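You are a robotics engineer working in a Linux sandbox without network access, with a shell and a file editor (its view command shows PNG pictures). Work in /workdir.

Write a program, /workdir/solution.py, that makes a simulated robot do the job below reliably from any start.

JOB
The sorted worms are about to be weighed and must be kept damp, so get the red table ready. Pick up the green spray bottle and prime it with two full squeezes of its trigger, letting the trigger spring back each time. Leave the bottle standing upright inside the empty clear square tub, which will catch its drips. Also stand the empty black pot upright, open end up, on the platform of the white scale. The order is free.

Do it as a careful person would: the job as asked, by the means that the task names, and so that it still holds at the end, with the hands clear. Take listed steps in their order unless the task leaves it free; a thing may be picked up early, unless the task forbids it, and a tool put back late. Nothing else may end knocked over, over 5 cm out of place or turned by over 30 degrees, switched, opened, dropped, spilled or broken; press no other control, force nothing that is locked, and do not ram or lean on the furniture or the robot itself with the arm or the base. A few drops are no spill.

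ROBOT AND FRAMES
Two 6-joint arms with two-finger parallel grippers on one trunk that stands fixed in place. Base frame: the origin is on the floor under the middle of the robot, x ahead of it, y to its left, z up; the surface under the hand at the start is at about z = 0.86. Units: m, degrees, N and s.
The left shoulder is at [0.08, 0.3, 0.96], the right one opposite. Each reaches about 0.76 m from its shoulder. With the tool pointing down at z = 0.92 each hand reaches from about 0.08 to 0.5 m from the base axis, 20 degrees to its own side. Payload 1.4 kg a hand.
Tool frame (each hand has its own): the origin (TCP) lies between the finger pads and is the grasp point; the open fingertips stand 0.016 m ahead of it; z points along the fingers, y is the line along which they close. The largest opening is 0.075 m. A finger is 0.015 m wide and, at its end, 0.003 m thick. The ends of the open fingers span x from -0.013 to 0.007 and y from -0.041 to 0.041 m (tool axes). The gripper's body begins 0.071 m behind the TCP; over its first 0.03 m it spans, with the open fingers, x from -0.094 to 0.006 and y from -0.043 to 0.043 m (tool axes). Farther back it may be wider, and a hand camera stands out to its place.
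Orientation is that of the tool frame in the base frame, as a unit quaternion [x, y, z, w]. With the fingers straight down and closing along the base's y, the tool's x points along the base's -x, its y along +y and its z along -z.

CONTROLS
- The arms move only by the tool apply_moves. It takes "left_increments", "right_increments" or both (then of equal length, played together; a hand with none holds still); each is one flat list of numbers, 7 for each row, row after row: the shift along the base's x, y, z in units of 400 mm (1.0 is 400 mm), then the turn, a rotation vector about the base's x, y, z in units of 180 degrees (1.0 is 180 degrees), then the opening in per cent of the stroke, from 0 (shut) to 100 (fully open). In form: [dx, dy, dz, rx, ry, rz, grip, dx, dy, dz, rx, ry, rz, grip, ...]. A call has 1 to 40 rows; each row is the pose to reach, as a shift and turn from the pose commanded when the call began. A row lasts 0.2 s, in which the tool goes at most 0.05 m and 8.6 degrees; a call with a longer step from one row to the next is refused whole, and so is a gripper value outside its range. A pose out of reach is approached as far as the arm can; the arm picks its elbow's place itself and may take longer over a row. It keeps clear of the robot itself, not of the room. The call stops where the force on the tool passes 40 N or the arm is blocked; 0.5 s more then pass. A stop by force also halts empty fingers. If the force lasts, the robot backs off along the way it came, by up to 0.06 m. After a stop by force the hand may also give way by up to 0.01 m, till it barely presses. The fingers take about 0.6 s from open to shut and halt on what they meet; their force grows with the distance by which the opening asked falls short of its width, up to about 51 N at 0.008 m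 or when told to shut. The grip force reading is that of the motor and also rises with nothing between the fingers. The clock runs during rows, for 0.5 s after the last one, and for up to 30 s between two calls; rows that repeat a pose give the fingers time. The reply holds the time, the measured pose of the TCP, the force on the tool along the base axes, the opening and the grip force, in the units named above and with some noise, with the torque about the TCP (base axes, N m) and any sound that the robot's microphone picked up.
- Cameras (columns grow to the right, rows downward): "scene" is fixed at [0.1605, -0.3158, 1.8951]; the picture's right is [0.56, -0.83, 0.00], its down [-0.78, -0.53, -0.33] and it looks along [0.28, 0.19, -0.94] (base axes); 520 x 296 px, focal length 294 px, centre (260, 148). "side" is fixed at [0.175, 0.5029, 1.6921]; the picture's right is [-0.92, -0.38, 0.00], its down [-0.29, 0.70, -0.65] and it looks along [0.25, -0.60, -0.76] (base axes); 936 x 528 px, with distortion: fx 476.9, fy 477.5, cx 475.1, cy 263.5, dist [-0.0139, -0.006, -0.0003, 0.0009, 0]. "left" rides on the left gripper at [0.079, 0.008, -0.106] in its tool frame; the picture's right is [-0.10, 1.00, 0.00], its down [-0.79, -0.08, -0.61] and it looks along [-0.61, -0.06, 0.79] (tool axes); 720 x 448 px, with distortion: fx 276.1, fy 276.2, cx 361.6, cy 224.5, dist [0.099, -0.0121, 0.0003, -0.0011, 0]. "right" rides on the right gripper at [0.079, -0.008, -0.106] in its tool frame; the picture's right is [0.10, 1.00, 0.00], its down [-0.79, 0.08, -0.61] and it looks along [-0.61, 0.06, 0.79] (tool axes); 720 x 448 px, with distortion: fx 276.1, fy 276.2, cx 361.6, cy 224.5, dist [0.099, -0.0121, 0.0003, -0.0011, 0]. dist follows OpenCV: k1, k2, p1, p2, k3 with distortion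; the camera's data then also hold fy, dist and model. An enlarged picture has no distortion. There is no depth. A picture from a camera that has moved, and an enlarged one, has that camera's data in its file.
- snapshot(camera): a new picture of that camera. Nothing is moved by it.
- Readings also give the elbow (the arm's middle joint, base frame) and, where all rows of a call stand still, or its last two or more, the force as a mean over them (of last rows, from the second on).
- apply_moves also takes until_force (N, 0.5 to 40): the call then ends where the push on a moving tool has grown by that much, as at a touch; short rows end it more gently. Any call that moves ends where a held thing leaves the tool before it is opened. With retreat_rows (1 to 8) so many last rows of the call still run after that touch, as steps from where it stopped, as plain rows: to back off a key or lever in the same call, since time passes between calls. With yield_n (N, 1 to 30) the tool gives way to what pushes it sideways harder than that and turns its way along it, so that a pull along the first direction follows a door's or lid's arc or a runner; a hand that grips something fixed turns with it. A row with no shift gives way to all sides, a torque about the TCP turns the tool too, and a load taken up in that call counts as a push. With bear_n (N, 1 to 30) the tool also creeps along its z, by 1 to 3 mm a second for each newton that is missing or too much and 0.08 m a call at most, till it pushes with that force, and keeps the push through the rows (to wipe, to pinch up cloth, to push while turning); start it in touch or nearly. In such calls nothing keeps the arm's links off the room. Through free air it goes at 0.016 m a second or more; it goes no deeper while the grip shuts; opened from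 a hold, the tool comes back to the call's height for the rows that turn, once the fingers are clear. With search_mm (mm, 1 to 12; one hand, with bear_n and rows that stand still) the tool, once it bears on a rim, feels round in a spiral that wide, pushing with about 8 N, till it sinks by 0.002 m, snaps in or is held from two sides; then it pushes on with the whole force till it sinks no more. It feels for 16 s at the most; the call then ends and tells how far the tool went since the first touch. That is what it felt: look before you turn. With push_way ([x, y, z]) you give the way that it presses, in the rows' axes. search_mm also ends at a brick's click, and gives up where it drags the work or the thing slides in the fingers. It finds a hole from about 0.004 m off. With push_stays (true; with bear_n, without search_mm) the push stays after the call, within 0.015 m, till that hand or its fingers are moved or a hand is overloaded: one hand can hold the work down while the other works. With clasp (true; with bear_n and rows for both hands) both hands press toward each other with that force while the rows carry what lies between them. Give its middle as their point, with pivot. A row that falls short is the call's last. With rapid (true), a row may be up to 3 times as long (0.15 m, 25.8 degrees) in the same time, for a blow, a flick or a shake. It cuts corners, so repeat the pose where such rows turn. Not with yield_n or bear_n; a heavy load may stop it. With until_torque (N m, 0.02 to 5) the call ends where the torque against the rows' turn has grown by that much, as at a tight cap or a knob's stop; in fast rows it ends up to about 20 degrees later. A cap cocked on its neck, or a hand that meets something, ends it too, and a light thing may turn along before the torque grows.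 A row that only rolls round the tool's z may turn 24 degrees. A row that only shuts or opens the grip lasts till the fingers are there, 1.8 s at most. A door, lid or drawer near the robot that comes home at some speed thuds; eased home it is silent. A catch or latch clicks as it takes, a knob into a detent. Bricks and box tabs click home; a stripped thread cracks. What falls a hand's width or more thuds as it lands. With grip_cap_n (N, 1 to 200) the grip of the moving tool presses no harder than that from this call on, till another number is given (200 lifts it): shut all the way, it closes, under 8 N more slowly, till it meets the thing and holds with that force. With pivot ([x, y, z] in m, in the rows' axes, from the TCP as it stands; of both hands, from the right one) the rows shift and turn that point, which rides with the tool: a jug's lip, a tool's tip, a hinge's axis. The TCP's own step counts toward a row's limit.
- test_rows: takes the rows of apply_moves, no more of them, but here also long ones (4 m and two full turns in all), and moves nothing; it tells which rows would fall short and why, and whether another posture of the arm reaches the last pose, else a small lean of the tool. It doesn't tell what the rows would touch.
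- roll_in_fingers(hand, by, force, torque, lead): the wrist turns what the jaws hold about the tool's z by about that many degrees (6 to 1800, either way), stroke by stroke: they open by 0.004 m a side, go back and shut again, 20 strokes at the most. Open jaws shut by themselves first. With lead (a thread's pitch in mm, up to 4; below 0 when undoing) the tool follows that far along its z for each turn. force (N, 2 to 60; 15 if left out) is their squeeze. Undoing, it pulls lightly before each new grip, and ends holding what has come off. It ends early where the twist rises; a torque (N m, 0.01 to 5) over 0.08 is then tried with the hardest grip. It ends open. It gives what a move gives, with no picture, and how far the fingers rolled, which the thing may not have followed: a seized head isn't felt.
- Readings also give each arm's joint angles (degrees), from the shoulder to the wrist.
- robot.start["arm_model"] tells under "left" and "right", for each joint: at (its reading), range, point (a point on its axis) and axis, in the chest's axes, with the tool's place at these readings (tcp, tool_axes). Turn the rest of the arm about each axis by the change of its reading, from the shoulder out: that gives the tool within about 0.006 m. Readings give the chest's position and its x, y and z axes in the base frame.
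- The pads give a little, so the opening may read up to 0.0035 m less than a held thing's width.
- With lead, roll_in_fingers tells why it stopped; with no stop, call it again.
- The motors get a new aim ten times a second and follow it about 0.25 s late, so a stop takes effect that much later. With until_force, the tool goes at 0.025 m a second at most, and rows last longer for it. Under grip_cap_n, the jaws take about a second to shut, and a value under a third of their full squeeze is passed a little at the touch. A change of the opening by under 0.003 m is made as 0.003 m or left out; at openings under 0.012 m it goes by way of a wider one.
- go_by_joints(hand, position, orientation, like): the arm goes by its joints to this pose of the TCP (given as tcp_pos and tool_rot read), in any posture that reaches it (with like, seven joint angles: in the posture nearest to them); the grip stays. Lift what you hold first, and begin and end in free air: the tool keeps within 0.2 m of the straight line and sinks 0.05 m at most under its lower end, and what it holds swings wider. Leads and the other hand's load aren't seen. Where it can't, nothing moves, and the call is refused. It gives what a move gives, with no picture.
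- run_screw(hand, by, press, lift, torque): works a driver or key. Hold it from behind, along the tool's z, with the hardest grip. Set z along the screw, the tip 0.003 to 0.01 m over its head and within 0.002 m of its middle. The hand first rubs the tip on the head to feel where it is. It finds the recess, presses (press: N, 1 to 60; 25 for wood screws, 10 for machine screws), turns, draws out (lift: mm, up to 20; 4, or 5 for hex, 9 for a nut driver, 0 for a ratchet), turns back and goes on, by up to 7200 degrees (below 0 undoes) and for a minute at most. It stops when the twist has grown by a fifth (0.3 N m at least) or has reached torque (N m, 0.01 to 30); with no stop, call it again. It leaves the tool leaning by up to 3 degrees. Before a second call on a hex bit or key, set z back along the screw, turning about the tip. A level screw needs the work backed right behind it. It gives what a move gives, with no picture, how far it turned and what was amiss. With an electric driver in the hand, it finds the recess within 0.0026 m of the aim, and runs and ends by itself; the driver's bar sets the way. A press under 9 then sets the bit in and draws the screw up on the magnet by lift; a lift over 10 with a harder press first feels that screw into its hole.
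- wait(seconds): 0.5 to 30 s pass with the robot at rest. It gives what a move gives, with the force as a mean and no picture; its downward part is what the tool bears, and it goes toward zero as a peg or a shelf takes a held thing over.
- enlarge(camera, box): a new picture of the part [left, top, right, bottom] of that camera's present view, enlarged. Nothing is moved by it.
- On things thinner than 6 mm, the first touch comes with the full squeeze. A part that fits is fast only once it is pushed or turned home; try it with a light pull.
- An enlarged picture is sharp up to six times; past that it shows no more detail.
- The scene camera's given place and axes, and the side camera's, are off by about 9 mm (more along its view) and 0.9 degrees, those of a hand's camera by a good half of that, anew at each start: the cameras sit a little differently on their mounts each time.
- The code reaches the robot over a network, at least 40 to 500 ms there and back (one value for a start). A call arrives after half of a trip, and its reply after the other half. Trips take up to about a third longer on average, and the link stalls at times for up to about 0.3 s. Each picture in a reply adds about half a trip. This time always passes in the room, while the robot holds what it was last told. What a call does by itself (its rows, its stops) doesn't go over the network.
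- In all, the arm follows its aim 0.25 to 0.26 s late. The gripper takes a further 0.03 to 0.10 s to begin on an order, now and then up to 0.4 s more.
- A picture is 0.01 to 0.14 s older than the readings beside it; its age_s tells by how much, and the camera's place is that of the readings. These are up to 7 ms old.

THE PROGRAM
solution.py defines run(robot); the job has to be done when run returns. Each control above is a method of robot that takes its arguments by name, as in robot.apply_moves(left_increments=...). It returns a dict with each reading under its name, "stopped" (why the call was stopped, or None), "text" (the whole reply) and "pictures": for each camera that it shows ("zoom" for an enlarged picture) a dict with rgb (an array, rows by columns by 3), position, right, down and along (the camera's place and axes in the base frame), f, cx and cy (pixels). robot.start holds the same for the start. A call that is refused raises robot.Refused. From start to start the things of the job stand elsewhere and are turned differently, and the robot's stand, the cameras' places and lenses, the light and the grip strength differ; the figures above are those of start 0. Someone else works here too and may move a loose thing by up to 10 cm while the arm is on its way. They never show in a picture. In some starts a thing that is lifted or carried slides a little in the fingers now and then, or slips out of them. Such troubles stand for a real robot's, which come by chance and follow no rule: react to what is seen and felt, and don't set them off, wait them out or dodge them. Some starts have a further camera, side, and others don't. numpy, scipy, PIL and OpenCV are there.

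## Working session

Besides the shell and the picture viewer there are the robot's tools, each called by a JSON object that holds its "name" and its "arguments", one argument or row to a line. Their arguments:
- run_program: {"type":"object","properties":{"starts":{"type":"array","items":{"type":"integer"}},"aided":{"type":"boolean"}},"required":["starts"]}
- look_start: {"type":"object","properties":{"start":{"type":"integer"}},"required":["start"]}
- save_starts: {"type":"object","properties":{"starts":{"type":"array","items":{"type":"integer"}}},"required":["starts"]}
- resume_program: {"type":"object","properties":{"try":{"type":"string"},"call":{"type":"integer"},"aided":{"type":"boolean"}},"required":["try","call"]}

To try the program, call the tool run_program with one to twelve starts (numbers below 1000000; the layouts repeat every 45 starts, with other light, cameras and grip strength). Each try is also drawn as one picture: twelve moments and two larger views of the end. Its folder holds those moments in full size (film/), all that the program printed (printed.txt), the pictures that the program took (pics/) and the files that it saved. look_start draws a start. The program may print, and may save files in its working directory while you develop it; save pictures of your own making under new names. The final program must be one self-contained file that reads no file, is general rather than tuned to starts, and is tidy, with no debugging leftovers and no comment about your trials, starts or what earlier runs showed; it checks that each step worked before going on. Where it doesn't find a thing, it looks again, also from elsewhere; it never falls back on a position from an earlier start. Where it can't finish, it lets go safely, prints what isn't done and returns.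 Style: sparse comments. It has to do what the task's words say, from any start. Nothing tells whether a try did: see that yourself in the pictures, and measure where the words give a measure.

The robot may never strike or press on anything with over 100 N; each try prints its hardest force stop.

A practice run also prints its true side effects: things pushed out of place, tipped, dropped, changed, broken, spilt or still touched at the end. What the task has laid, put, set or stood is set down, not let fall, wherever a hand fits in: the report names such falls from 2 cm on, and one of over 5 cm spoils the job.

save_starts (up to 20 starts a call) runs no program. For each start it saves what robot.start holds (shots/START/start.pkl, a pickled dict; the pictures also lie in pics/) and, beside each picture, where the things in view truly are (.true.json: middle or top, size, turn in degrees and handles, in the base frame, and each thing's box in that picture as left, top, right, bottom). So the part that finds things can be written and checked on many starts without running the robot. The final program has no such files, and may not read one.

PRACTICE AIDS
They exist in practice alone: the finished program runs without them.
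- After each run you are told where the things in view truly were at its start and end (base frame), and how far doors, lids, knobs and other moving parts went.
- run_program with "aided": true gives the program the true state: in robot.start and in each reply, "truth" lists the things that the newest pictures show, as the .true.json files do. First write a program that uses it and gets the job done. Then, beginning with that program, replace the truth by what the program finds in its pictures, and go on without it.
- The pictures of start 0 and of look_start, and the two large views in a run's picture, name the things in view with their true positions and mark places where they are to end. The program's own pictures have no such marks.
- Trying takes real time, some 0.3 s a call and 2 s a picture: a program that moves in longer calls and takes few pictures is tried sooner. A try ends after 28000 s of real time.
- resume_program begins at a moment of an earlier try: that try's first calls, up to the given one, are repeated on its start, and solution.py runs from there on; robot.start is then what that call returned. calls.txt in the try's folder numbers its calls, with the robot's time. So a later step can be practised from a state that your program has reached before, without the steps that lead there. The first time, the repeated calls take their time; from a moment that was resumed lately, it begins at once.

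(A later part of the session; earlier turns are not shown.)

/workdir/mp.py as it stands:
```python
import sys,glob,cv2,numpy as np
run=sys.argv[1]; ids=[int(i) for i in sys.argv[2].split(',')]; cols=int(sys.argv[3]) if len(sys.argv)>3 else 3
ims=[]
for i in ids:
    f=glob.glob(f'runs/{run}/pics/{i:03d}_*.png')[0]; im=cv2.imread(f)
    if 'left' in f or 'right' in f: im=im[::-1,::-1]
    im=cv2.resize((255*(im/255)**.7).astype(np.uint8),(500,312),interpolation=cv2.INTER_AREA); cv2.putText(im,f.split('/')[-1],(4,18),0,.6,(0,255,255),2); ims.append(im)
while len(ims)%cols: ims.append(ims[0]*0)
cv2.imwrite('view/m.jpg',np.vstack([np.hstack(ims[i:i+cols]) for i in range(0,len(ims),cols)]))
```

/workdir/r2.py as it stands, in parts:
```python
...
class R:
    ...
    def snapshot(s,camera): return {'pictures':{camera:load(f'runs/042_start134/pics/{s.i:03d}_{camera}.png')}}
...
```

View /workdir/view/m.jpg

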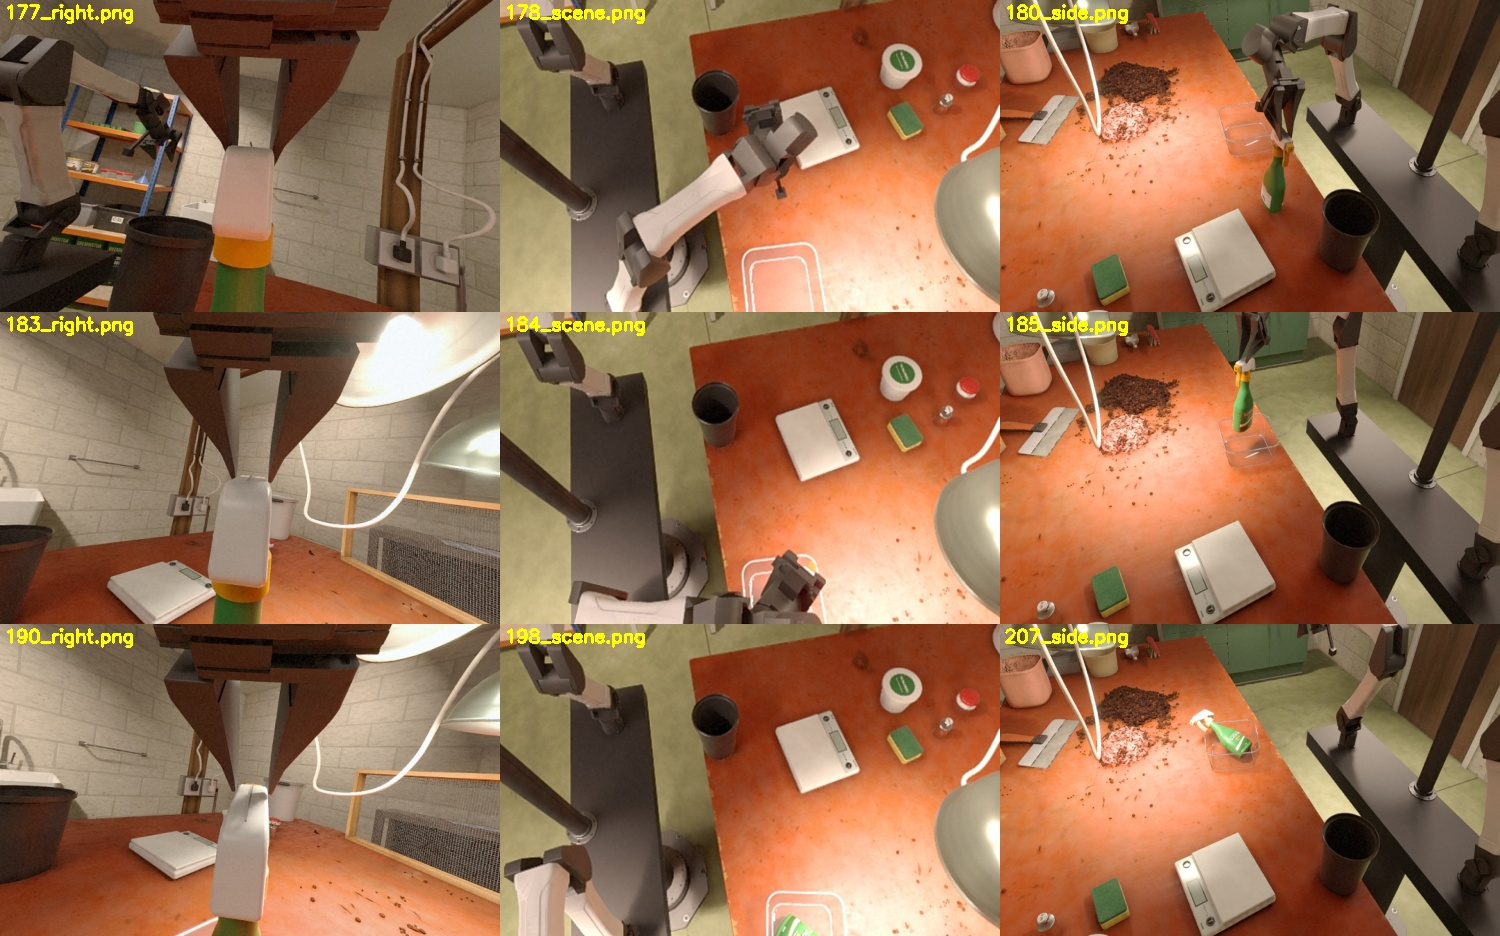

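```bash
cd /workdir && cat > probe1.py <<'EOF'
import numpy as np
def run(robot):
    s=robot.start
    print({k:v for k,v in s.items() if k.startswith('right') or k in('time','stopped')})
    print(s['text'][-300:])
    for cam in ('side','right'):
        try: r=robot.snapshot(camera=cam)
        except Exception as e: print(e); continue
        for t in r.get('truth',[]):
            if t['name'] in('water mister','black pot','clear weighing tub'): print(cam,{k:v for k,v in t.items() if k not in('box','size','handles')})
    robot.enlarge(camera='side',box=[330,0,600,280])
EOF
cp probe1.py solution.py
```

```text
(no output)
```

{"name": "resume_program", "arguments": {
  "try": "052_start183",
  "call": 164,
  "aided": true
}}

```text
start 183: the program ran to its end; ended at 309 s after 3 calls; force stops 0; side effects: mister is still touched; picture: runs/054_start183/film.png
truly, at the start (base frame, m): water mister middle [0.744, -0.107, 0.972], turned 8.0 degrees; water mister trigger middle [0.713, -0.111, 1.04], turned to -0.0 degrees (shut 0.0, open 20.0); weigh tub top [0.462, -0.33, 0.864], turned -96.0 degrees; black pot middle [0.383, 0.167, 0.936], turned 9.0 degrees; scale platform top [0.652, 0.076, 0.889], turned 98.0 degrees; clear weighing tub middle [0.462, -0.33, 0.899], turned -96.0 degrees
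truly, at the end (base frame, m): water mister middle [0.486, -0.322, 0.989], turned -139.0 degrees; water mister trigger middle [0.497, -0.307, 1.061], turned to -0.0 degrees (shut 0.0, open 20.0); black pot middle [0.383, 0.167, 0.936], turned 9.0 degrees; scale platform top [0.652, 0.076, 0.889], turned 98.0 degrees; clear weighing tub middle [0.462, -0.33, 0.899], turned -96.0 degrees; small lamp middle [0.738, -0.352, 1.449], turned to 0.0 degrees (shut -30.0, open 30.0)
truly, parts that move: water mister trigger turns from 0 (shut) to 20 (open) degrees: -0 at the start, -0 to 20 on the way, -0 at the end; scale power key slides from 0 (shut) to 2 (open) mm: -0 at the start, -0 to -0 on the way, -0 at the end; small lamp turns from -30 (shut) to 30 (open) degrees: 0 at the start, 0 to 0 on the way, 0 at the end; tare key slides from 0 (shut) to 2 (open) mm: -0 at the start, -0 to -0 on the way, -0 at the end
{'stopped': None, 'time': 307.5, 'right_tcp_pos': [0.473, -0.3216, 1.1091], 'right_tool_rot': [-0.314, 0.846, 0.135, 0.409], 'right_ft_force': [3.4, -2.3, -2.1], 'right_wrist_torque': [0.04, 0.14, 0.03], 'right_opening': 0.0234, 'right_grasp_force': 57.1, 'right_joint angles': [-14.1, 9.0, 0.0, 74.8, 59.3, 51.8, -41.7], 'right_elbow': [0.1191, -0.3149, 1.2211]}
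taken
side {'name': 'water mister', 'centre': [0.486, -0.322, 0.989], 'yaw': -139.0, 'tilt': 12, 'foot_top_z': [0.867, 1.11]}
side {'name': 'black pot', 'centre': [0.383, 0.167, 0.936], 'yaw': 9.0, 'tilt': 0, 'foot_top_z': [0.86, 1.013]}
side {'name': 'clear weighing tub', 'centre': [0.462, -0.33, 0.899], 'yaw': -96.0, 'tilt': 0, 'foot_top_z': [0.86, 0.938]}
right {'name': 'water mister', 'centre': [0.486, -0.322, 0.989], 'yaw': -139.0, 'tilt': 12, 'foot_top_z': [0.867, 1.11]}
right {'name': 'black pot', 'centre': [0.383, 0.167, 0.936], 'yaw': 9.0, 'tilt': 0, 'foot_top_z': [0.86, 1.013]}
right {'name': 'clear weighing tub', 'centre': [0.462, -0.33, 0.899], 'yaw': -96.0, 'tilt': 0, 'foot_top_z': [0.86, 0.938]}
```

```bash
cd /workdir && ls runs/054_start183/pics; python3 mp.py 054_start183 1,2,3 3
```

```text
195_right.json
195_right.png
196_side.json
196_side.png
197_right.json
197_right.png
198_zoom.json
198_zoom.pngTraceback (most recent call last):
  File "/workdir/mp.py", line 5, in <module>
    f=glob.glob(f'runs/{run}/pics/{i:03d}_*.png')[0]; im=cv2.imread(f)
      ~~~~~~~~~~~~~~~~~~~~~~~~~~~~~~~~~~~~~~~~~~~^^^
IndexError: list index out of range
```

View /workdir/view/m.jpg

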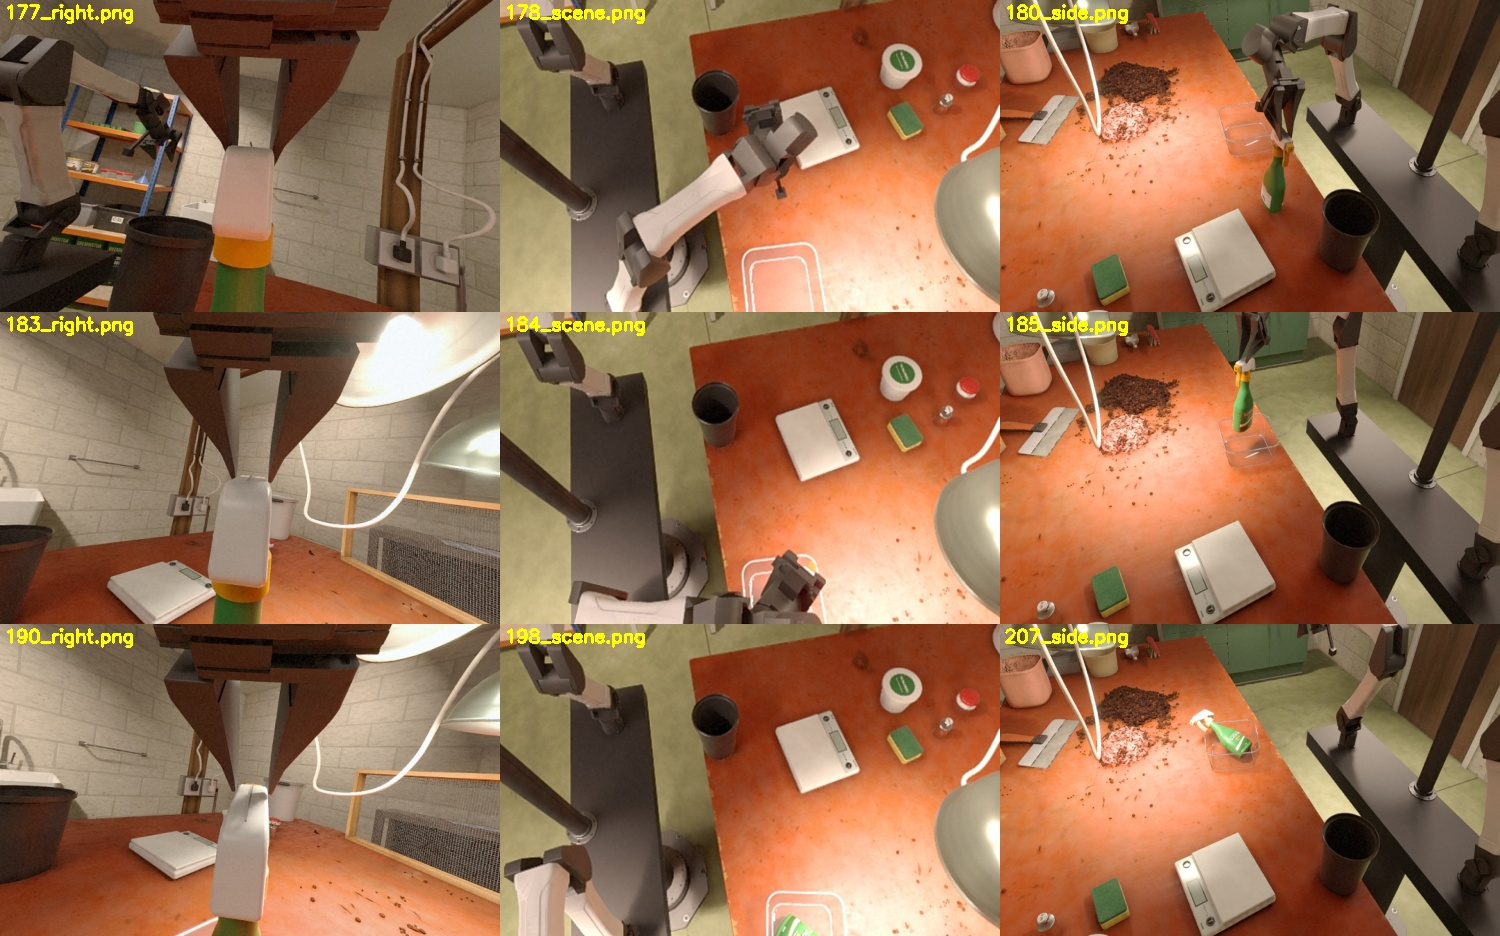

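{"name": "resume_program", "arguments": {
  "try": "052_start183",
  "call": 161,
  "aided": true
}}

```text
start 183: the program ran to its end; ended at 304 s after 3 calls; force stops 0; side effects: mister is still touched; picture: runs/055_start183/film.png
truly, at the start (base frame, m): water mister middle [0.744, -0.107, 0.972], turned 8.0 degrees; water mister trigger middle [0.713, -0.111, 1.04], turned to -0.0 degrees (shut 0.0, open 20.0); weigh tub top [0.462, -0.33, 0.864], turned -96.0 degrees; black pot middle [0.383, 0.167, 0.936], turned 9.0 degrees; scale platform top [0.652, 0.076, 0.889], turned 98.0 degrees; clear weighing tub middle [0.462, -0.33, 0.899], turned -96.0 degrees
truly, at the end (base frame, m): water mister middle [0.477, -0.345, 1.086], turned -141.0 degrees; water mister trigger middle [0.497, -0.319, 1.153], turned to -0.0 degrees (shut 0.0, open 20.0); black pot middle [0.383, 0.167, 0.936], turned 9.0 degrees; scale platform top [0.652, 0.076, 0.889], turned 98.0 degrees; clear weighing tub middle [0.462, -0.33, 0.899], turned -96.0 degrees; small lamp middle [0.738, -0.352, 1.449], turned to 0.0 degrees (shut -30.0, open 30.0)
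truly, parts that move: water mister trigger turns from 0 (shut) to 20 (open) degrees: -0 at the start, -0 to 20 on the way, -0 at the end; scale power key slides from 0 (shut) to 2 (open) mm: -0 at the start, -0 to -0 on the way, -0 at the end; small lamp turns from -30 (shut) to 30 (open) degrees: 0 at the start, 0 to 0 on the way, 0 at the end; tare key slides from 0 (shut) to 2 (open) mm: -0 at the start, -0 to -0 on the way, -0 at the end
{'stopped': None, 'time': 302.6, 'right_tcp_pos': [0.4789, -0.326, 1.202], 'right_tool_rot': [-0.313, 0.839, 0.123, 0.428], 'right_ft_force': [4.2, -1.7, 0.5], 'right_mean force': [3.07, -1.9, 0.43], 'right_wrist_torque': [0.2, 0.07, 0.02], 'right_opening': 0.0234, 'right_grasp_force': 57.1, 'right_joint angles': [-14.6, 27.4, 0.0, 24.0, 89.0, 51.6, -41.3], 'right_elbow': [0.1971, -0.3359, 1.1941], "right joints allow a turn about the tool's z of": [10.0, -70.0]}
p_force: 57.1
right_joint angles: [-14.6, 27.4, 0.0, 24.0, 89.0, 51.6, -41.3]
right_elbow: [0.1971, -0.3359, 1.1941]
right joints allow a turn about the tool's z of: [10.0, -70.0]
chest position: [-0.0001, -0.0001, 0.9599]
chest axes: [[1.0, 0.0, -0.0001], [0.0, 1.0, 0.0001], [0.0001, -0.0001, 1.0]]
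side {'name': 'water mister', 'centre': [0.477, -0.345, 1.086], 'yaw': -141.0, 'tilt': 6, 'foot_top_z': [0.971, 1.201]}
side {'name': 'black pot', 'centre': [0.383, 0.167, 0.936], 'yaw': 9.0, 'tilt': 0, 'foot_top_z': [0.86, 1.013]}
side {'name': 'clear weighing tub', 'centre': [0.462, -0.33, 0.899], 'yaw': -96.0, 'tilt': 0, 'foot_top_z': [0.86, 0.938]}
right {'name': 'water mister', 'centre': [0.477, -0.345, 1.086], 'yaw': -141.0, 'tilt': 6, 'foot_top_z': [0.971, 1.201]}
right {'name': 'black pot', 'centre': [0.383, 0.167, 0.936], 'yaw': 9.0, 'tilt': 0, 'foot_top_z': [0.86, 1.013]}
right {'name': 'clear weighing tub', 'centre': [0.462, -0.33, 0.899], 'yaw': -96.0, 'tilt': 0, 'foot_top_z': [0.86, 0.938]}
```

```bash
cd /workdir; cat > probe1.py <<'EOF'
import numpy as np
def run(robot):
    s=robot.start
    print(s['time'],s['stopped'],{k:v for k,v in s.items() if k.split('_')[0] in('right','left') and k.split('_')[-1] in('pos','rot','force','opening')})
    for cam in ('side',):
        try: r=robot.snapshot(camera=cam)
        except Exception as e: print(e); continue
        for t in r.get('truth',[]):
            if t['name'] in('water mister','black pot'): print(cam,{k:v for k,v in t.items() if k not in('box','size','handles')})
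    robot.enlarge(camera='side',box=[330,0,600,280])
    robot.snapshot(camera='right')
EOF
cp probe1.py solution.py; python3 mp.py 054_start183 195,197,198 3
```

```text
(no output)
```

{"name": "resume_program", "arguments": {
  "try": "052_start183",
  "call": 162,
  "aided": true
}}

```text
start 183: the program ran to its end; ended at 308 s after 3 calls; force stops 0; side effects: mister is still touched; picture: runs/056_start183/film.png
truly, at the start (base frame, m): water mister middle [0.744, -0.107, 0.972], turned 8.0 degrees; water mister trigger middle [0.713, -0.111, 1.04], turned to -0.0 degrees (shut 0.0, open 20.0); weigh tub top [0.462, -0.33, 0.864], turned -96.0 degrees; black pot middle [0.383, 0.167, 0.936], turned 9.0 degrees; scale platform top [0.652, 0.076, 0.889], turned 98.0 degrees; clear weighing tub middle [0.462, -0.33, 0.899], turned -96.0 degrees
truly, at the end (base frame, m): water mister middle [0.469, -0.342, 0.991], turned -141.0 degrees; water mister trigger middle [0.492, -0.318, 1.057], turned to -0.0 degrees (shut 0.0, open 20.0); black pot middle [0.383, 0.167, 0.936], turned 9.0 degrees; scale platform top [0.652, 0.076, 0.889], turned 98.0 degrees; clear weighing tub middle [0.462, -0.33, 0.899], turned -96.0 degrees; small lamp middle [0.738, -0.352, 1.449], turned to 0.0 degrees (shut -30.0, open 30.0)
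truly, parts that move: water mister trigger turns from 0 (shut) to 20 (open) degrees: -0 at the start, -0 to -0 on the way, -0 at the end; small lamp turns from -30 (shut) to 30 (open) degrees: 0 at the start, 0 to 0 on the way, 0 at the end
305.8 None {'left_tcp_pos': [0.1147, 0.613, 1.1404], 'left_tool_rot': [-0.558, 0.662, 0.322, 0.384], 'left_ft_force': [-0.9, -0.4, 1.1], 'left_opening': 0.0745, 'left_grasp_force': 0.1, 'right_tcp_pos': [0.4744, -0.3265, 1.1075], 'right_tool_rot': [-0.309, 0.848, 0.133, 0.41], 'right_ft_force': [-0.3, 0.7, -5.9], 'right_opening': 0.0234, 'right_grasp_force': 56.5}
side {'name': 'water mister', 'centre': [0.469, -0.342, 0.991], 'yaw': -141.0, 'tilt': 4, 'foot_top_z': [0.875, 1.106]}
side {'name': 'black pot', 'centre': [0.383, 0.167, 0.936], 'yaw': 9.0, 'tilt': 0, 'foot_top_z': [0.86, 1.013]}
```

{"name": "resume_program", "arguments": {
  "try": "052_start183",
  "call": 165,
  "aided": true
}}

```text
start 183: the program ran to its end; ended at 312 s after 3 calls; force stops 0; side effects: mister tipped; weigh tub was pushed out of place; mister was dropped, not set down; picture: runs/057_start183/film.png
truly, at the start (base frame, m): water mister middle [0.744, -0.107, 0.972], turned 8.0 degrees; water mister trigger middle [0.713, -0.111, 1.04], turned to -0.0 degrees (shut 0.0, open 20.0); weigh tub top [0.462, -0.33, 0.864], turned -96.0 degrees; black pot middle [0.383, 0.167, 0.936], turned 9.0 degrees; scale platform top [0.652, 0.076, 0.889], turned 98.0 degrees; clear weighing tub middle [0.462, -0.33, 0.899], turned -96.0 degrees
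truly, at the end (base frame, m): water mister middle [0.529, -0.433, 0.927], turned -139.0 degrees; water mister trigger middle [0.593, -0.461, 0.953], turned to -0.0 degrees (shut 0.0, open 20.0); weigh tub top [0.504, -0.391, 0.864], turned -103.0 degrees; black pot middle [0.383, 0.167, 0.936], turned 9.0 degrees; scale platform top [0.652, 0.076, 0.889], turned 98.0 degrees; clear weighing tub middle [0.504, -0.391, 0.899], turned -103.0 degrees; small lamp middle [0.738, -0.352, 1.449], turned to 0.0 degrees (shut -30.0, open 30.0)
truly, parts that move: water mister trigger turns from 0 (shut) to 20 (open) degrees: -0 at the start, -0 to -0 on the way, -0 at the end; small lamp turns from -30 (shut) to 30 (open) degrees: 0 at the start, 0 to 0 on the way, 0 at the end
310.6 stopped in row 9 (right hand): the held thing left the tool; the commanded pose is now the measured one {'left_tcp_pos': [0.1147, 0.613, 1.1402], 'left_tool_rot': [-0.558, 0.662, 0.322, 0.384], 'left_ft_force': [-0.8, -0.4, 0.9], 'left_opening': 0.0745, 'left_grasp_force': 0.1, 'right_tcp_pos': [0.4783, -0.3192, 1.1371], 'right_tool_rot': [-0.333, 0.862, 0.09, 0.373], 'right_ft_force': [0.8, 0.1, -0.8], 'right_opening': 0.0, 'right_grasp_force': 39.9}
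side {'name': 'water mister', 'centre': [0.529, -0.431, 0.927], 'yaw': -139.0, 'tilt': 69, 'foot_top_z': [0.86, 0.995]}
side {'name': 'black pot', 'centre': [0.383, 0.167, 0.936], 'yaw': 9.0, 'tilt': 0, 'foot_top_z': [0.86, 1.013]}
```

```bash
cd /workdir; ls runs/052_start178/pics | grep -v json | tail -75 | head -40 | tr '\n' ' '
```

```text
142_zoom.png 143_side.png 144_zoom.png 146_right.png 148_right.png 153_left.png 155_left.png 158_left.png 164_left.png 169_left.png 176_right.png 177_scene.png 178_zoom.png 179_side.png 180_zoom.png 182_right.png 183_scene.png 187_right.png 198_scene.png 199_zoom.png 200_zoom.png 201_zoom.png 202_zoom.png 203_side.png 204_zoom.png 205_zoom.png 206_zoom.png 207_zoom.png 209_left.png 210_scene.png 211_zoom.png 212_side.png 213_zoom.png 215_left.png 220_left.png 222_left.png 225_left.png 226_scene.png 227_zoom.png 228_side.png 
```

{"name": "resume_program", "arguments": {
  "try": "052_start178",
  "call": 207,
  "aided": true
}}

```text
start 178: the program ran to its end; ended at 313 s after 3 calls; force stops 0; side effects: black pot tipped; black pot was dropped, not set down; picture: runs/058_start178/film.png
truly, at the start (base frame, m): water mister middle [0.71, -0.11, 0.972], turned -92.0 degrees; water mister trigger middle [0.711, -0.079, 1.04], turned to -0.0 degrees (shut 0.0, open 20.0); weigh tub top [0.504, -0.191, 0.864], turned -31.0 degrees; black pot middle [0.485, 0.377, 0.936], turned 115.0 degrees; scale platform top [0.757, 0.077, 0.889], turned 100.0 degrees; clear weighing tub middle [0.504, -0.191, 0.899], turned -31.0 degrees
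truly, at the end (base frame, m): water mister middle [0.522, -0.19, 0.976], turned -130.0 degrees; water mister trigger middle [0.542, -0.166, 1.044], turned to -0.0 degrees (shut 0.0, open 20.0); weigh tub top [0.505, -0.19, 0.864], turned -31.0 degrees; black pot middle [0.449, 0.965, 0.095], turned 168.0 degrees; scale platform top [0.757, 0.077, 0.889], turned 100.0 degrees; scale middle [0.78, 0.081, 0.875], turned 100.0 degrees; tare key middle [0.834, 0.173, 0.882], slid to -0.0 (shut 0.0, open 0.002); scale power key middle [0.862, 0.013, 0.882], slid to -0.0 (shut 0.0, open 0.002); clear weighing tub middle [0.505, -0.19, 0.899], turned -31.0 degrees
truly, parts that move: water mister trigger turns from 0 (shut) to 20 (open) degrees: -0 at the start, -0 to 20 on the way, -0 at the end; scale power key slides from 0 (shut) to 2 (open) mm: -0 at the start, -0 to -0 on the way, -0 at the end; tare key slides from 0 (shut) to 2 (open) mm: -0 at the start, -0 to -0 on the way, -0 at the end; small lamp turns from -30 (shut) to 30 (open) degrees: 0 at the start, 0 to 0 on the way, 0 at the end
312.3 stopped in row 11 (left hand): the held thing left the tool; the commanded pose is now the measured one {'left_tcp_pos': [0.5949, 0.196, 1.0653], 'left_tool_rot': [0.171, 0.773, 0.075, 0.606], 'left_ft_force': [0.7, -0.4, 1.1], 'left_opening': 0.0, 'left_grasp_force': 44.7, 'right_tcp_pos': [0.1173, -0.6152, 1.1406], 'right_tool_rot': [0.551, 0.666, -0.322, 0.386], 'right_ft_force': [0.8, -0.8, 0.1], 'right_opening': 0.0747, 'right_grasp_force': 0.2}
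side {'name': 'water mister', 'centre': [0.522, -0.19, 0.976], 'yaw': -130.0, 'tilt': 0, 'foot_top_z': [0.864, 1.089]}
side {'name': 'black pot', 'centre': [0.467, 0.99, 0.143], 'yaw': -163.0, 'tilt': 86, 'foot_top_z': [0.051, 0.234]}
```

```bash
cd /workdir && for f in runs/0[2345]*/log.txt; do if grep -q "STOPPED.*left the tool" $f; then echo "== $f"; grep -nE "take (pot|bottle)|STOPPED.*left the tool| observe " $f | awk '/take/{t=$0} /observe/{ if(p){print "   after ",$0; p=0}; o=$0} /STOPPED/{print "  ",t; print "   before",o; print "  ",substr($0,1,50); p=1}' | sed -E 's/ (scale|tub):\([^)]*\)//g; s/\{[a-z]+:[0-9].*//' | cut -c1-130; fi; done | head -230
```

```text
== runs/020_start12/log.txt
   
   before 
   1:  STOPPED stopped in row 12 (right hand): the he
== runs/021_start12/log.txt
   
   before 
   1:  STOPPED stopped in row 12 (right hand): the he
== runs/024_start12/log.txt
   
   before 
   3:  STOPPED stopped in row 1 (right hand): the hel
== runs/025_start1/log.txt
   15:46s take bottle right z0.142 a-70 p-9
   before 13:29s observe {bottle:(0.827,-0.177,0.860 y81 t0) pot:(0.487,0.344,0.860 y-1 t0)} 
   43:  STOPPED stopped in row 13 (right hand): the h
   after  65:105s observe {bottle:(0.813,-0.178,0.861 y81 t1) pot:(0.486,0.345,0.860 y-3 t0)} 
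== runs/029_start12/log.txt
   15:40s take bottle right z0.205 a0 p15
   before 31:50s observe {bottle:(0.727,-0.226,0.860 y-7 t1) pot:(0.450,0.197,0.859 y-4 t0)} 
   35:  STOPPED stopped in row 7 (right hand): the he
   after  47:75s observe {bottle:(0.625,-0.176,0.860 y58 t0) pot:(0.442,0.196,0.859 y2 t0)} 
   50:84s take bottle right z0.205 a0 p15
   before 64:98s observe {bottle:(0.634,-0.166,0.860 y60 t4) pot:(0.442,0.196,0.859 y2 t0)} 
   68:  STOPPED stopped in row 9 (right hand): the he
   after  80:119s observe {bottle:(0.634,-0.174,0.860 y47 t0) pot:(0.446,0.200,0.860 y7 t0)} 
== runs/029_start7/log.txt
   50:111s take bottle right z0.205 a0 p15
   before 65:124s observe {bottle:(0.585,-0.074,0.860 y3 t1) pot:(0.429,0.237,0.860 y-7 t0)} 
   69:  STOPPED stopped in row 7 (right hand): the he
   after  81:155s observe {bottle:(0.581,-0.082,0.860 y68 t0) pot:(0.431,0.239,0.860 y-5 t0)} 
   84:168s take bottle right z0.205 a0 p15
   before 102:181s observe {bottle:(0.582,-0.080,0.859 y68 t1) pot:(0.431,0.239,0.860 y-5 t0)} 
   106:  STOPPED stopped in row 9 (right hand): the h
   after  118:208s observe {bottle:(0.579,-0.082,0.860 y68 t0) pot:(0.425,0.240,0.860 y-5 t0)} 
== runs/031_start11/log.txt
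   62:128s take bottle right z0.205 a0 p15
   before 78:143s observe {bottle:(0.569,-0.066,0.860 y16 t1) pot:(0.509,0.407,0.859 y-0 t0)} 
   82:  STOPPED stopped in row 6 (right hand): the he
   after  94:172s observe {bottle:(0.557,-0.082,0.860 y68 t0) pot:(0.509,0.407,0.859 y0 t0)} 
== runs/031_start26/log.txt
   131:240s take pot left z0.146 a-15 p32
   before 150:261s observe {bottle:(0.476,-0.161,0.864 y52 t0) pot:(0.489,0.364,0.880 y2 t2)} 
   151:  STOPPED stopped in row 8 (left hand): the he
   after  163:278s observe {bottle:(0.476,-0.161,0.864 y52 t0) pot:(0.503,0.338,0.859 y-1 t0)} 
== runs/032_start15/log.txt
   173:299s take pot left z0.148 a0 p45
   before 190:314s observe {bottle:(0.543,-0.274,0.864 y62 t0) pot:(0.494,0.339,0.875 y10 t10)} 
   191:  STOPPED stopped in row 14 (left hand): the h
   after  203:331s observe {bottle:(0.543,-0.274,0.864 y62 t0) pot:(0.553,0.272,0.859 y-5 t0)} 
== runs/032_start33/log.txt
   60:103s take bottle right z0.205 a0 p15
   before 76:114s observe {bottle:(0.516,-0.095,0.860 y76 t1) pot:(0.477,0.375,0.860 y-4 t0)} 
   80:  STOPPED stopped in row 9 (right hand): the he
   after  92:135s observe {bottle:(0.520,-0.097,0.860 y70 t0) pot:(0.477,0.374,0.860 y-3 t0)} 
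   100:146s take bottle right z0.205 a0 p15
   before 145:204s observe {bottle:(0.531,-0.100,0.897 y69 t1) pot:(0.483,0.371,0.860 y-3 t0)} 
   146:  STOPPED stopped in row 5 (right hand): the h
   after  158:220s observe {bottle:(0.527,-0.105,0.860 y68 t0) pot:(0.483,0.371,0.860 y-5 t0)} 
== runs/033_start21/log.txt
   20:46s take bottle right z0.205 a0 p15
   before 35:61s observe {bottle:(0.694,-0.218,0.860 y-14 t2) pot:(0.490,0.228,0.861 y-3 t0)} 
   39:  STOPPED stopped in row 8 (right hand): the he
   after  51:88s observe {bottle:(0.604,-0.202,0.861 y49 t0) pot:(0.490,0.228,0.861 y-8 t0)} 
   133:222s take pot right z0.144 a0 p22
   before 150:240s observe {bottle:(0.409,-0.309,0.865 y50 t0) pot:(0.492,0.170,0.865 y19 t19)} 
   151:  STOPPED stopped in row 9 (right hand): the h
   after  163:262s observe {bottle:(0.409,-0.309,0.864 y50 t0) pot:(0.580,0.160,0.860 y-1 t0)} 
== runs/034_start79/log.txt
   45:91s take bottle right z0.205 a0 p15
   before 58:107s observe {bottle:(0.611,-0.064,0.860 y24 t1) pot:(0.432,0.263,0.860 y5 t0)} 
   62:  STOPPED stopped in row 9 (right hand): the he
   after  70:130s observe {bottle:(0.616,-0.064,0.860 y68 t0) pot:(0.432,0.263,0.860 y4 t0)} 
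   76:138s take bottle right z0.205 a0 p15
   before 87:150s observe {bottle:(0.614,-0.063,0.860 y69 t0) pot:(0.430,0.264,0.860 y4 t0)} 
   91:  STOPPED stopped in row 7 (right hand): the he
   after  99:170s observe {bottle:(0.610,-0.067,0.860 y67 t0) pot:(0.430,0.264,0.860 y4 t0)} 
== runs/035_start33/log.txt
   137:202s take pot left z0.144 a0 p22
   before 136:202s observe {bottle:(0.581,-0.290,0.864 y51 t0) pot:(0.485,0.371,0.860 y-5 t0)} {}
   147:  STOPPED stopped in row 6 (left hand): the he
   after  162:230s observe {bottle:(0.581,-0.290,0.864 y51 t0) pot:(0.491,0.364,0.860 y-0 t0)} 
== runs/038_start124/log.txt
   64:102s take bottle right z0.205 a0 p15
   before 80:112s observe {bottle:(0.630,-0.096,0.859 y9 t3) pot:(0.428,0.265,0.860 y-2 t0)} 
   84:  STOPPED stopped in row 9 (right hand): the he
   after  99:137s observe {bottle:(0.633,-0.094,0.860 y68 t0) pot:(0.428,0.264,0.860 y-1 t0)} 
== runs/040_start13/log.txt
   22:37s take pot left z0.148 a0 p45
   before 21:37s observe {bottle:(0.689,-0.108,0.860 y-160 t0) pot:(0.596,0.326,0.860 y4 t0)} {}
   32:  STOPPED stopped in row 9 (left hand): the hel
   after  47:72s observe {bottle:(0.690,-0.108,0.860 y-159 t0) pot:(0.638,0.274,0.860 y-4 t0)} 
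== runs/043_start127/log.txt
   109:199s take bottle right z0.205 a0 p15
   before 127:215s observe {bottle:(0.722,-0.239,0.860 y-16 t1) pot:(0.436,0.326,0.860 y-9 t0)} 
   138:  STOPPED stopped in row 3 (left hand): the he
   after  158:302s observe {bottle:(0.572,0.074,0.860 y77 t0) pot:(0.438,0.325,0.860 y0 t0)} 
== runs/047_start141/log.txt
   318:459s take pot left z0.146 a15 p16
   before 317:459s observe {bottle:(0.522,-0.306,0.864 y42 t0) pot:(0.561,0.235,0.860 y6 t0)} {}
   332:  STOPPED stopped in row 6 (left hand): the he
   after  351:493s observe {bottle:(0.522,-0.306,0.864 y42 t0) pot:(0.578,0.229,0.860 y-3 t0)} 
== runs/048_start141/log.txt
   137:239s take pot left z0.146 a-15 p16
   before 136:239s observe {bottle:(0.530,-0.310,0.864 y43 t0) pot:(0.443,0.174,0.860 y1 t0)} {}
   146:  STOPPED stopped in row 6 (left hand): the he
   after  161:274s observe {bottle:(0.523,-0.302,0.864 y43 t0) pot:(0.439,0.161,0.860 y-1 t0)} 
== runs/048_start153/log.txt
   127:182s take bottle right z0.205 a0 p15
   before 157:199s observe {bottle:(0.634,-0.107,0.860 y58 t2) pot:(0.424,0.438,0.860 y-9 t0)} 
   179:  STOPPED stopped in row 2 (left hand): the he
   after  213:268s observe {bottle:(0.647,-0.115,0.860 y62 t0) pot:(0.430,0.425,0.860 y-11 t0)} 
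== runs/051_start162/log.txt
   63:126s take bottle right z0.205 a0 p15
   before 81:148s observe {bottle:(0.707,-0.154,0.860 y-8 t3) pot:(0.489,0.276,0.857 y3 t0)} 
   96:  STOPPED stopped in row 3 (left hand): the hel
   after  116:254s observe {bottle:(0.717,-0.137,0.860 y61 t0) pot:(0.493,0.277,0.857 y4 t0)} 
== runs/051_start37/log.txt
   101:225s take bottle right z0.205 a0 p15
   before 120:245s observe {bottle:(0.730,-0.243,0.860 y-27 t3) pot:(0.450,0.323,0.860 y-2 t0)} 
   121:  STOPPED stopped in row 14 (right hand): the 
   after  137:269s observe {bottle:(0.720,-0.233,0.860 y-26 t0) pot:(0.453,0.324,0.860 y-1 t0)} 
== runs/051_start82/log.txt
   102:188s take bottle right z0.205 a0 p15
   before 120:203s observe {bottle:(0.725,-0.243,0.861 y-27 t1) pot:(0.450,0.321,0.860 y-5 t0)} 
   121:  STOPPED stopped in row 17 (right hand): the 
   after  136:225s observe {bottle:(0.714,-0.211,0.860 y-16 t0) pot:(0.449,0.323,0.860 y-3 t0)} 
```

```bash
cd /workdir && python3 mp.py 052_start178 215,220,222,225,227,229 3
```

```text
(no output)
```

View /workdir/view/m.jpg

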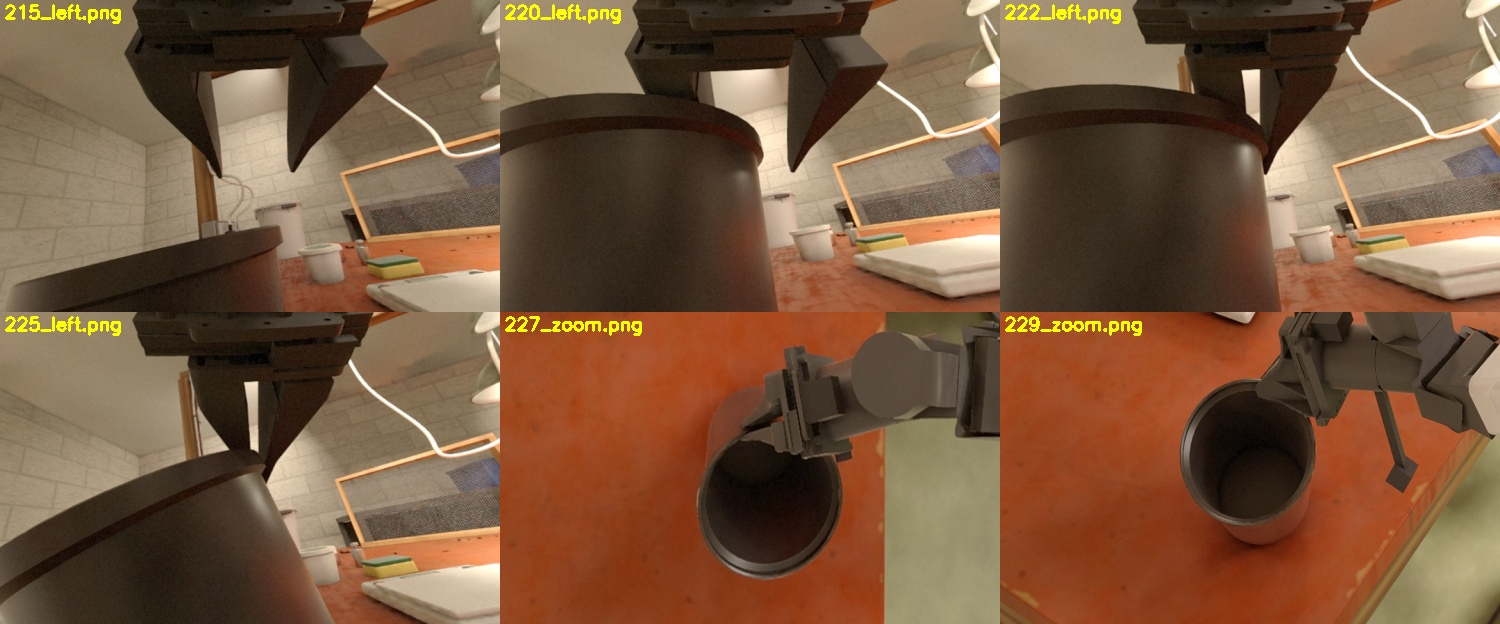

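{"name": "resume_program", "arguments": {
  "try": "052_start178",
  "call": 206,
  "aided": true
}}

```text
start 178: the program ran to its end; ended at 309 s after 3 calls; force stops 0; side effects: black pot is still touched; picture: runs/059_start178/film.png
truly, at the start (base frame, m): water mister middle [0.71, -0.11, 0.972], turned -92.0 degrees; water mister trigger middle [0.711, -0.079, 1.04], turned to -0.0 degrees (shut 0.0, open 20.0); weigh tub top [0.504, -0.191, 0.864], turned -31.0 degrees; black pot middle [0.485, 0.377, 0.936], turned 115.0 degrees; scale platform top [0.757, 0.077, 0.889], turned 100.0 degrees; clear weighing tub middle [0.504, -0.191, 0.899], turned -31.0 degrees
truly, at the end (base frame, m): water mister middle [0.522, -0.19, 0.976], turned -130.0 degrees; water mister trigger middle [0.542, -0.166, 1.044], turned to -0.0 degrees (shut 0.0, open 20.0); weigh tub top [0.505, -0.19, 0.864], turned -31.0 degrees; black pot middle [0.503, 0.355, 0.949], turned 113.0 degrees; scale platform top [0.757, 0.077, 0.889], turned 100.0 degrees; tare key middle [0.834, 0.173, 0.882], slid to -0.0 (shut 0.0, open 0.002); scale middle [0.78, 0.081, 0.875], turned 100.0 degrees
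truly, parts that move: water mister trigger turns from 0 (shut) to 20 (open) degrees: -0 at the start, -0 to 20 on the way, -0 at the end; scale power key slides from 0 (shut) to 2 (open) mm: -0 at the start, -0 to -0 on the way, -0 at the end; tare key slides from 0 (shut) to 2 (open) mm: -0 at the start, -0 to -0 on the way, -0 at the end; small lamp turns from -30 (shut) to 30 (open) degrees: 0 at the start, 0 to 0 on the way, 0 at the end
308.3 None {'left_tcp_pos': [0.5024, 0.3174, 1.0337], 'left_tool_rot': [-0.053, 0.802, 0.119, 0.583], 'left_ft_force': [0.3, -0.1, -2.3], 'left_opening': 0.0065, 'left_grasp_force': 58.2, 'right_tcp_pos': [0.1169, -0.6153, 1.1405], 'right_tool_rot': [0.552, 0.665, -0.323, 0.386], 'right_ft_force': [0.8, 0.2, -1.6], 'right_opening': 0.0747, 'right_grasp_force': 0.2}
side {'name': 'water mister', 'centre': [0.522, -0.19, 0.976], 'yaw': -130.0, 'tilt': 0, 'foot_top_z': [0.864, 1.089]}
side {'name': 'black pot', 'centre': [0.503, 0.355, 0.949], 'yaw': 114.0, 'tilt': 21, 'foot_top_z': [0.85, 1.049]}
```

```bash
cd /workdir && cat > o2.py <<'EOF'
import glob,re,numpy as np,collections
rows=[]
for f in sorted(glob.glob('runs/0[345]*/log.txt')):
    if f.split('/')[1][:3]<'033': continue
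    cur=None
    for l in open(f):
        m=re.match(r'(\d+)s take (\w+) (\w+) z([\d.]+) a(-?\d+) p(-?\d+)',l)
        if m: cur=dict(run=f.split('/')[1],name=m[2],z=m[4],p=int(m[6]),loads=[],end=''); rows.append(cur)
        m=re.match(r'(\d+)s load ([\d.]+) \[(.*?)\] \[(.*?)\]',l)
        if m and cur: cur['loads'].append((np.linalg.norm(np.array(m[3].split(),float)),np.linalg.norm(np.array(m[4].split(),float)[:2])))
        if cur and 'STOPPED' in l and 'left the tool' in l: cur['end']+='SLIP%d '%len(cur['loads'])
        if cur and l.startswith('Setback') and 'left the tool' not in l: cur['end']+=l[9:35].strip()+' '
for name in('pot','bottle'):
    by=collections.defaultdict(list)
    for r in rows:
        if r['name']==name and len(r['loads'])>1: by[(r['p'] if name=='pot' else r['z'][:4])].append(r)
    for p,rs in sorted(by.items()):
        mx=np.array([max(t for s,t in r['loads'][1:]) for r in rs])
        print(name,p,len(rs),np.percentile(mx,[25,50,75,90]).round(1),'slips',sum('SLIP' in r['end'] for r in rs))
        for r in rs:
            if max(t for s,t in r['loads'][1:])>6 or max(s for s,t in r['loads'][1:])>(14 if name=='pot' else 6) or name=='pot' and 'SLIP' in r['end']: print('    ',r['run'],' '.join('%.0fmm/%.0f°'%x for x in r['loads']),r['end'])
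EOF
python3 o2.py
```

```text
pot 16 31 [ 8.  13.7 18.8 22.4] slips 0
     033_start21 5mm/3° 14mm/16° 1mm/4° 
     033_start32 2mm/2° 3mm/9° 0mm/1° 
     033_start42 9mm/2° 3mm/14° 1mm/2° 0mm/0° 1mm/0° 1mm/1° 
     033_start44 4mm/3° 3mm/19° 4mm/8° 
     033_start77 7mm/4° 5mm/8° 5mm/6° 
     034_start49 2mm/2° 3mm/9° 2mm/2° 
     034_start51 9mm/7° 1mm/2° 9mm/8° 9mm/7° no place in reach for the 
     034_start51 6mm/8° 8mm/8° 4mm/2° 
     035_start79 4mm/1° 4mm/13° 2mm/5° 
     038_start118 3mm/1° 3mm/15° 5mm/4° 
     038_start118 4mm/1° 4mm/9° 1mm/1° 
     038_start122 2mm/0° 3mm/18° 1mm/1° 0mm/0° 0mm/0° 
     038_start124 1mm/1° 1mm/8° 1mm/7° 
     047_start141 2mm/4° 5mm/19° 3mm/2° stopped in row 2 (left han 
     047_start141 5mm/2° 7mm/20° 2mm/1° stopped in row 2 (left han no grasp of the pot is in no grasp of the pot is in 
     048_start134 3mm/1° 5mm/24° 2mm/1° 1mm/1° 
     048_start141 3mm/2° 5mm/19° 2mm/1° no place in reach for the 
     050_start127 6mm/5° 6mm/17° 5mm/18° no place in reach for the 
     050_start127 3mm/1° 3mm/17° 1mm/3° 2mm/2° 
     051_start172 2mm/2° 4mm/22° 1mm/0° 0mm/1° 
     051_start37 4mm/3° 4mm/19° 4mm/16° no place in reach for the 
     051_start37 4mm/3° 3mm/23° 1mm/2° 1mm/1° 
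     051_start82 4mm/2° 3mm/24° 2mm/2° 2mm/1° 
     053_start177 6mm/4° 4mm/18° 1mm/4° 1mm/1° 
     053_start178 7mm/3° 8mm/12° 2mm/6° 2mm/1° 
pot 22 29 [ 4.9  8.7 14.7 19.7] slips 1
     033_start21 4mm/5° 6mm/15° SLIP2 
     034_start46 4mm/3° 5mm/21° 1mm/3° 
     034_start57 10mm/5° 6mm/6° 3mm/1° 
     034_start79 2mm/1° 1mm/5° 15mm/9° 
     035_start33 4mm/0° 7mm/3° 7mm/9° 1mm/0° 1mm/1° 
     035_start46 8mm/6° 10mm/12° 8mm/6° 2mm/2° 
     036_start1 4mm/1° 5mm/12° 5mm/5° 
     036_start4 10mm/4° 7mm/20° 4mm/1° the right camera does not the right camera does not the right camera does not the right camera does not the right camera does not the right camera does not 
     038_start115 8mm/3° 9mm/7° 1mm/1° 
     038_start118 4mm/1° 1mm/6° 0mm/0° 
     038_start123 9mm/1° 7mm/19° 0mm/0° 
     039_start4 5mm/6° 3mm/13° 4mm/3° 
     043_start127 2mm/2° 4mm/21° 1mm/0° 
     047_start134 10mm/4° 8mm/11° 1mm/0° 1mm/0° 
     047_start147 7mm/5° 2mm/12° 5mm/4° 1mm/0° 
     048_start156 4mm/1° 5mm/16° 9mm/7° 1mm/1° 
     048_start46 11mm/4° 8mm/18° 1mm/1° 4mm/3° 
     051_start127 2mm/0° 5mm/20° 3mm/2° 1mm/0° 
pot 32 33 [ 1.9 10.2 15.4 16.8] slips 0
     033_start14 5mm/2° 2mm/15° 1mm/4° 
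     033_start47 3mm/2° 3mm/14° 1mm/3° 
     033_start92 4mm/2° 2mm/15° 7mm/3° 
     034_start53 5mm/3° 1mm/10° 3mm/3° 
     035_start15 2mm/1° 1mm/7° 7mm/6° 
     038_start114 3mm/2° 1mm/15° 2mm/1° 
     038_start116 2mm/1° 1mm/16° 1mm/1° 
     040_start7 7mm/6° 6mm/12° 1mm/1° 
     041_start110 2mm/1° 1mm/16° 10mm/10° 
     041_start14 4mm/2° 7mm/15° 1mm/1° 
     043_start128 3mm/3° 2mm/17° 4mm/1° 
     047_start128 4mm/3° 7mm/19° 5mm/1° 1mm/0° 
     047_start140 3mm/1° 2mm/16° 0mm/1° 7mm/2° 
     047_start143 4mm/2° 4mm/1° 7mm/6° 1mm/1° 
     048_start14 2mm/2° 4mm/16° 1mm/0° 6mm/1° 
     048_start150 4mm/2° 1mm/18° 5mm/1° 4mm/0° 
     050_start150 6mm/2° 1mm/15° 2mm/2° 2mm/0° 
     051_start173 2mm/0° 1mm/11° 19mm/14° 1mm/1° 
     053_start183 1mm/1° 2mm/18° 1mm/1° 0mm/1° 
pot 45 28 [ 5.9  8.9 14.9 16.4] slips 0
     033_start0 3mm/1° 2mm/17° 1mm/0° 
     033_start27 1mm/0° 0mm/0° 2mm/17° 
     034_start47 3mm/2° 2mm/9° 0mm/1° 
     034_start55 3mm/1° 1mm/8° 1mm/4° 1mm/4° 
     034_start56 3mm/1° 1mm/12° 1mm/1° 
     035_start55 3mm/1° 2mm/8° 1mm/2° 
     036_start0 2mm/1° 2mm/17° 0mm/0° 
     038_start119 3mm/1° 1mm/8° 1mm/1° 
     038_start120 3mm/1° 1mm/6° 0mm/1° 
     040_start11 2mm/3° 3mm/8° 0mm/0° 
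     040_start8 3mm/9° 2mm/15° 0mm/1° 
     041_start106 3mm/1° 1mm/16° 1mm/2° 
     041_start107 2mm/1° 1mm/15° 1mm/3° 
     047_start144 3mm/2° 1mm/7° 1mm/1° 0mm/1° 
     047_start145 2mm/1° 0mm/1° 2mm/16° 0mm/0° 
     047_start146 3mm/1° 2mm/12° 1mm/1° 0mm/1° 
     047_start148 3mm/2° 2mm/15° 1mm/1° 0mm/0° 
     048_start151 5mm/1° 2mm/16° 0mm/1° 0mm/0° 
     048_start152 4mm/2° 1mm/3° 2mm/12° 1mm/2° 
     050_start162 3mm/1° 1mm/13° 2mm/4° 0mm/0° 
bottle 0.14 76 [0.3 0.6 0.9 1.9] slips 0
     036_start0 5mm/3° 4mm/7° 
     047_start148 2mm/1° 7mm/2° 
     048_start150 2mm/2° 2mm/8° 
bottle 0.20 135 [1.2 1.9 2.9 4.8] slips 7
     033_start21 3mm/1° 0mm/0° 1mm/0° 2mm/6° 0mm/1° 
     033_start44 1mm/1° 9mm/2° 
     033_start47 3mm/2° 0mm/0° 1mm/1° 2mm/6° the right arm has no clear 
     033_start77 1mm/0° 1mm/0° 0mm/0° 0mm/1° 6mm/1° 
     034_start55 1mm/0° 1mm/1° 0mm/1° 2mm/3° 6mm/1° 
     036_start1 3mm/1° 1mm/1° 1mm/1° 0mm/1° 12mm/1° 
     038_start117 2mm/2° 2mm/0° 0mm/0° 3mm/7° 4mm/1° 
     038_start122 1mm/2° 1mm/3° 20mm/6° 3mm/1° 5mm/2° 
     038_start124 3mm/5° 17mm/8° 7mm/5° 3mm/3° 2mm/0° 
     041_start107 2mm/2° 1mm/1° 1mm/1° 1mm/2° 6mm/1° 
     041_start110 4mm/6° 1mm/1° 1mm/3° 1mm/4° 7mm/1° 
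     043_start127 3mm/4° 1mm/1° 1mm/1° 1mm/1° 11mm/3° 
     047_start139 2mm/0° 1mm/0° 0mm/0° 0mm/0° 10mm/2° 1mm/1° 
     047_start147 2mm/1° 1mm/1° 0mm/0° 2mm/5° 9mm/1° 1mm/1° 
     048_start134 1mm/1° 1mm/0° 1mm/0° 1mm/1° 5mm/7° 8mm/1° 
     048_start155 5mm/6° 1mm/0° 0mm/0° 1mm/1° 4mm/7° 2mm/3° 0mm/0° 
     051_start175 1mm/1° 4mm/8° 0mm/0° 0mm/1° 5mm/2° 1mm/2° 
     051_start37 1mm/1° 6mm/2° 1mm/2° 2mm/1° 1mm/1° 
     051_start82 1mm/0° 1mm/1° 0mm/0° 6mm/2° 1mm/2° 
     053_start183 2mm/0° 16mm/2° 0mm/1° 1mm/5° 1mm/0° 0mm/0° 
```

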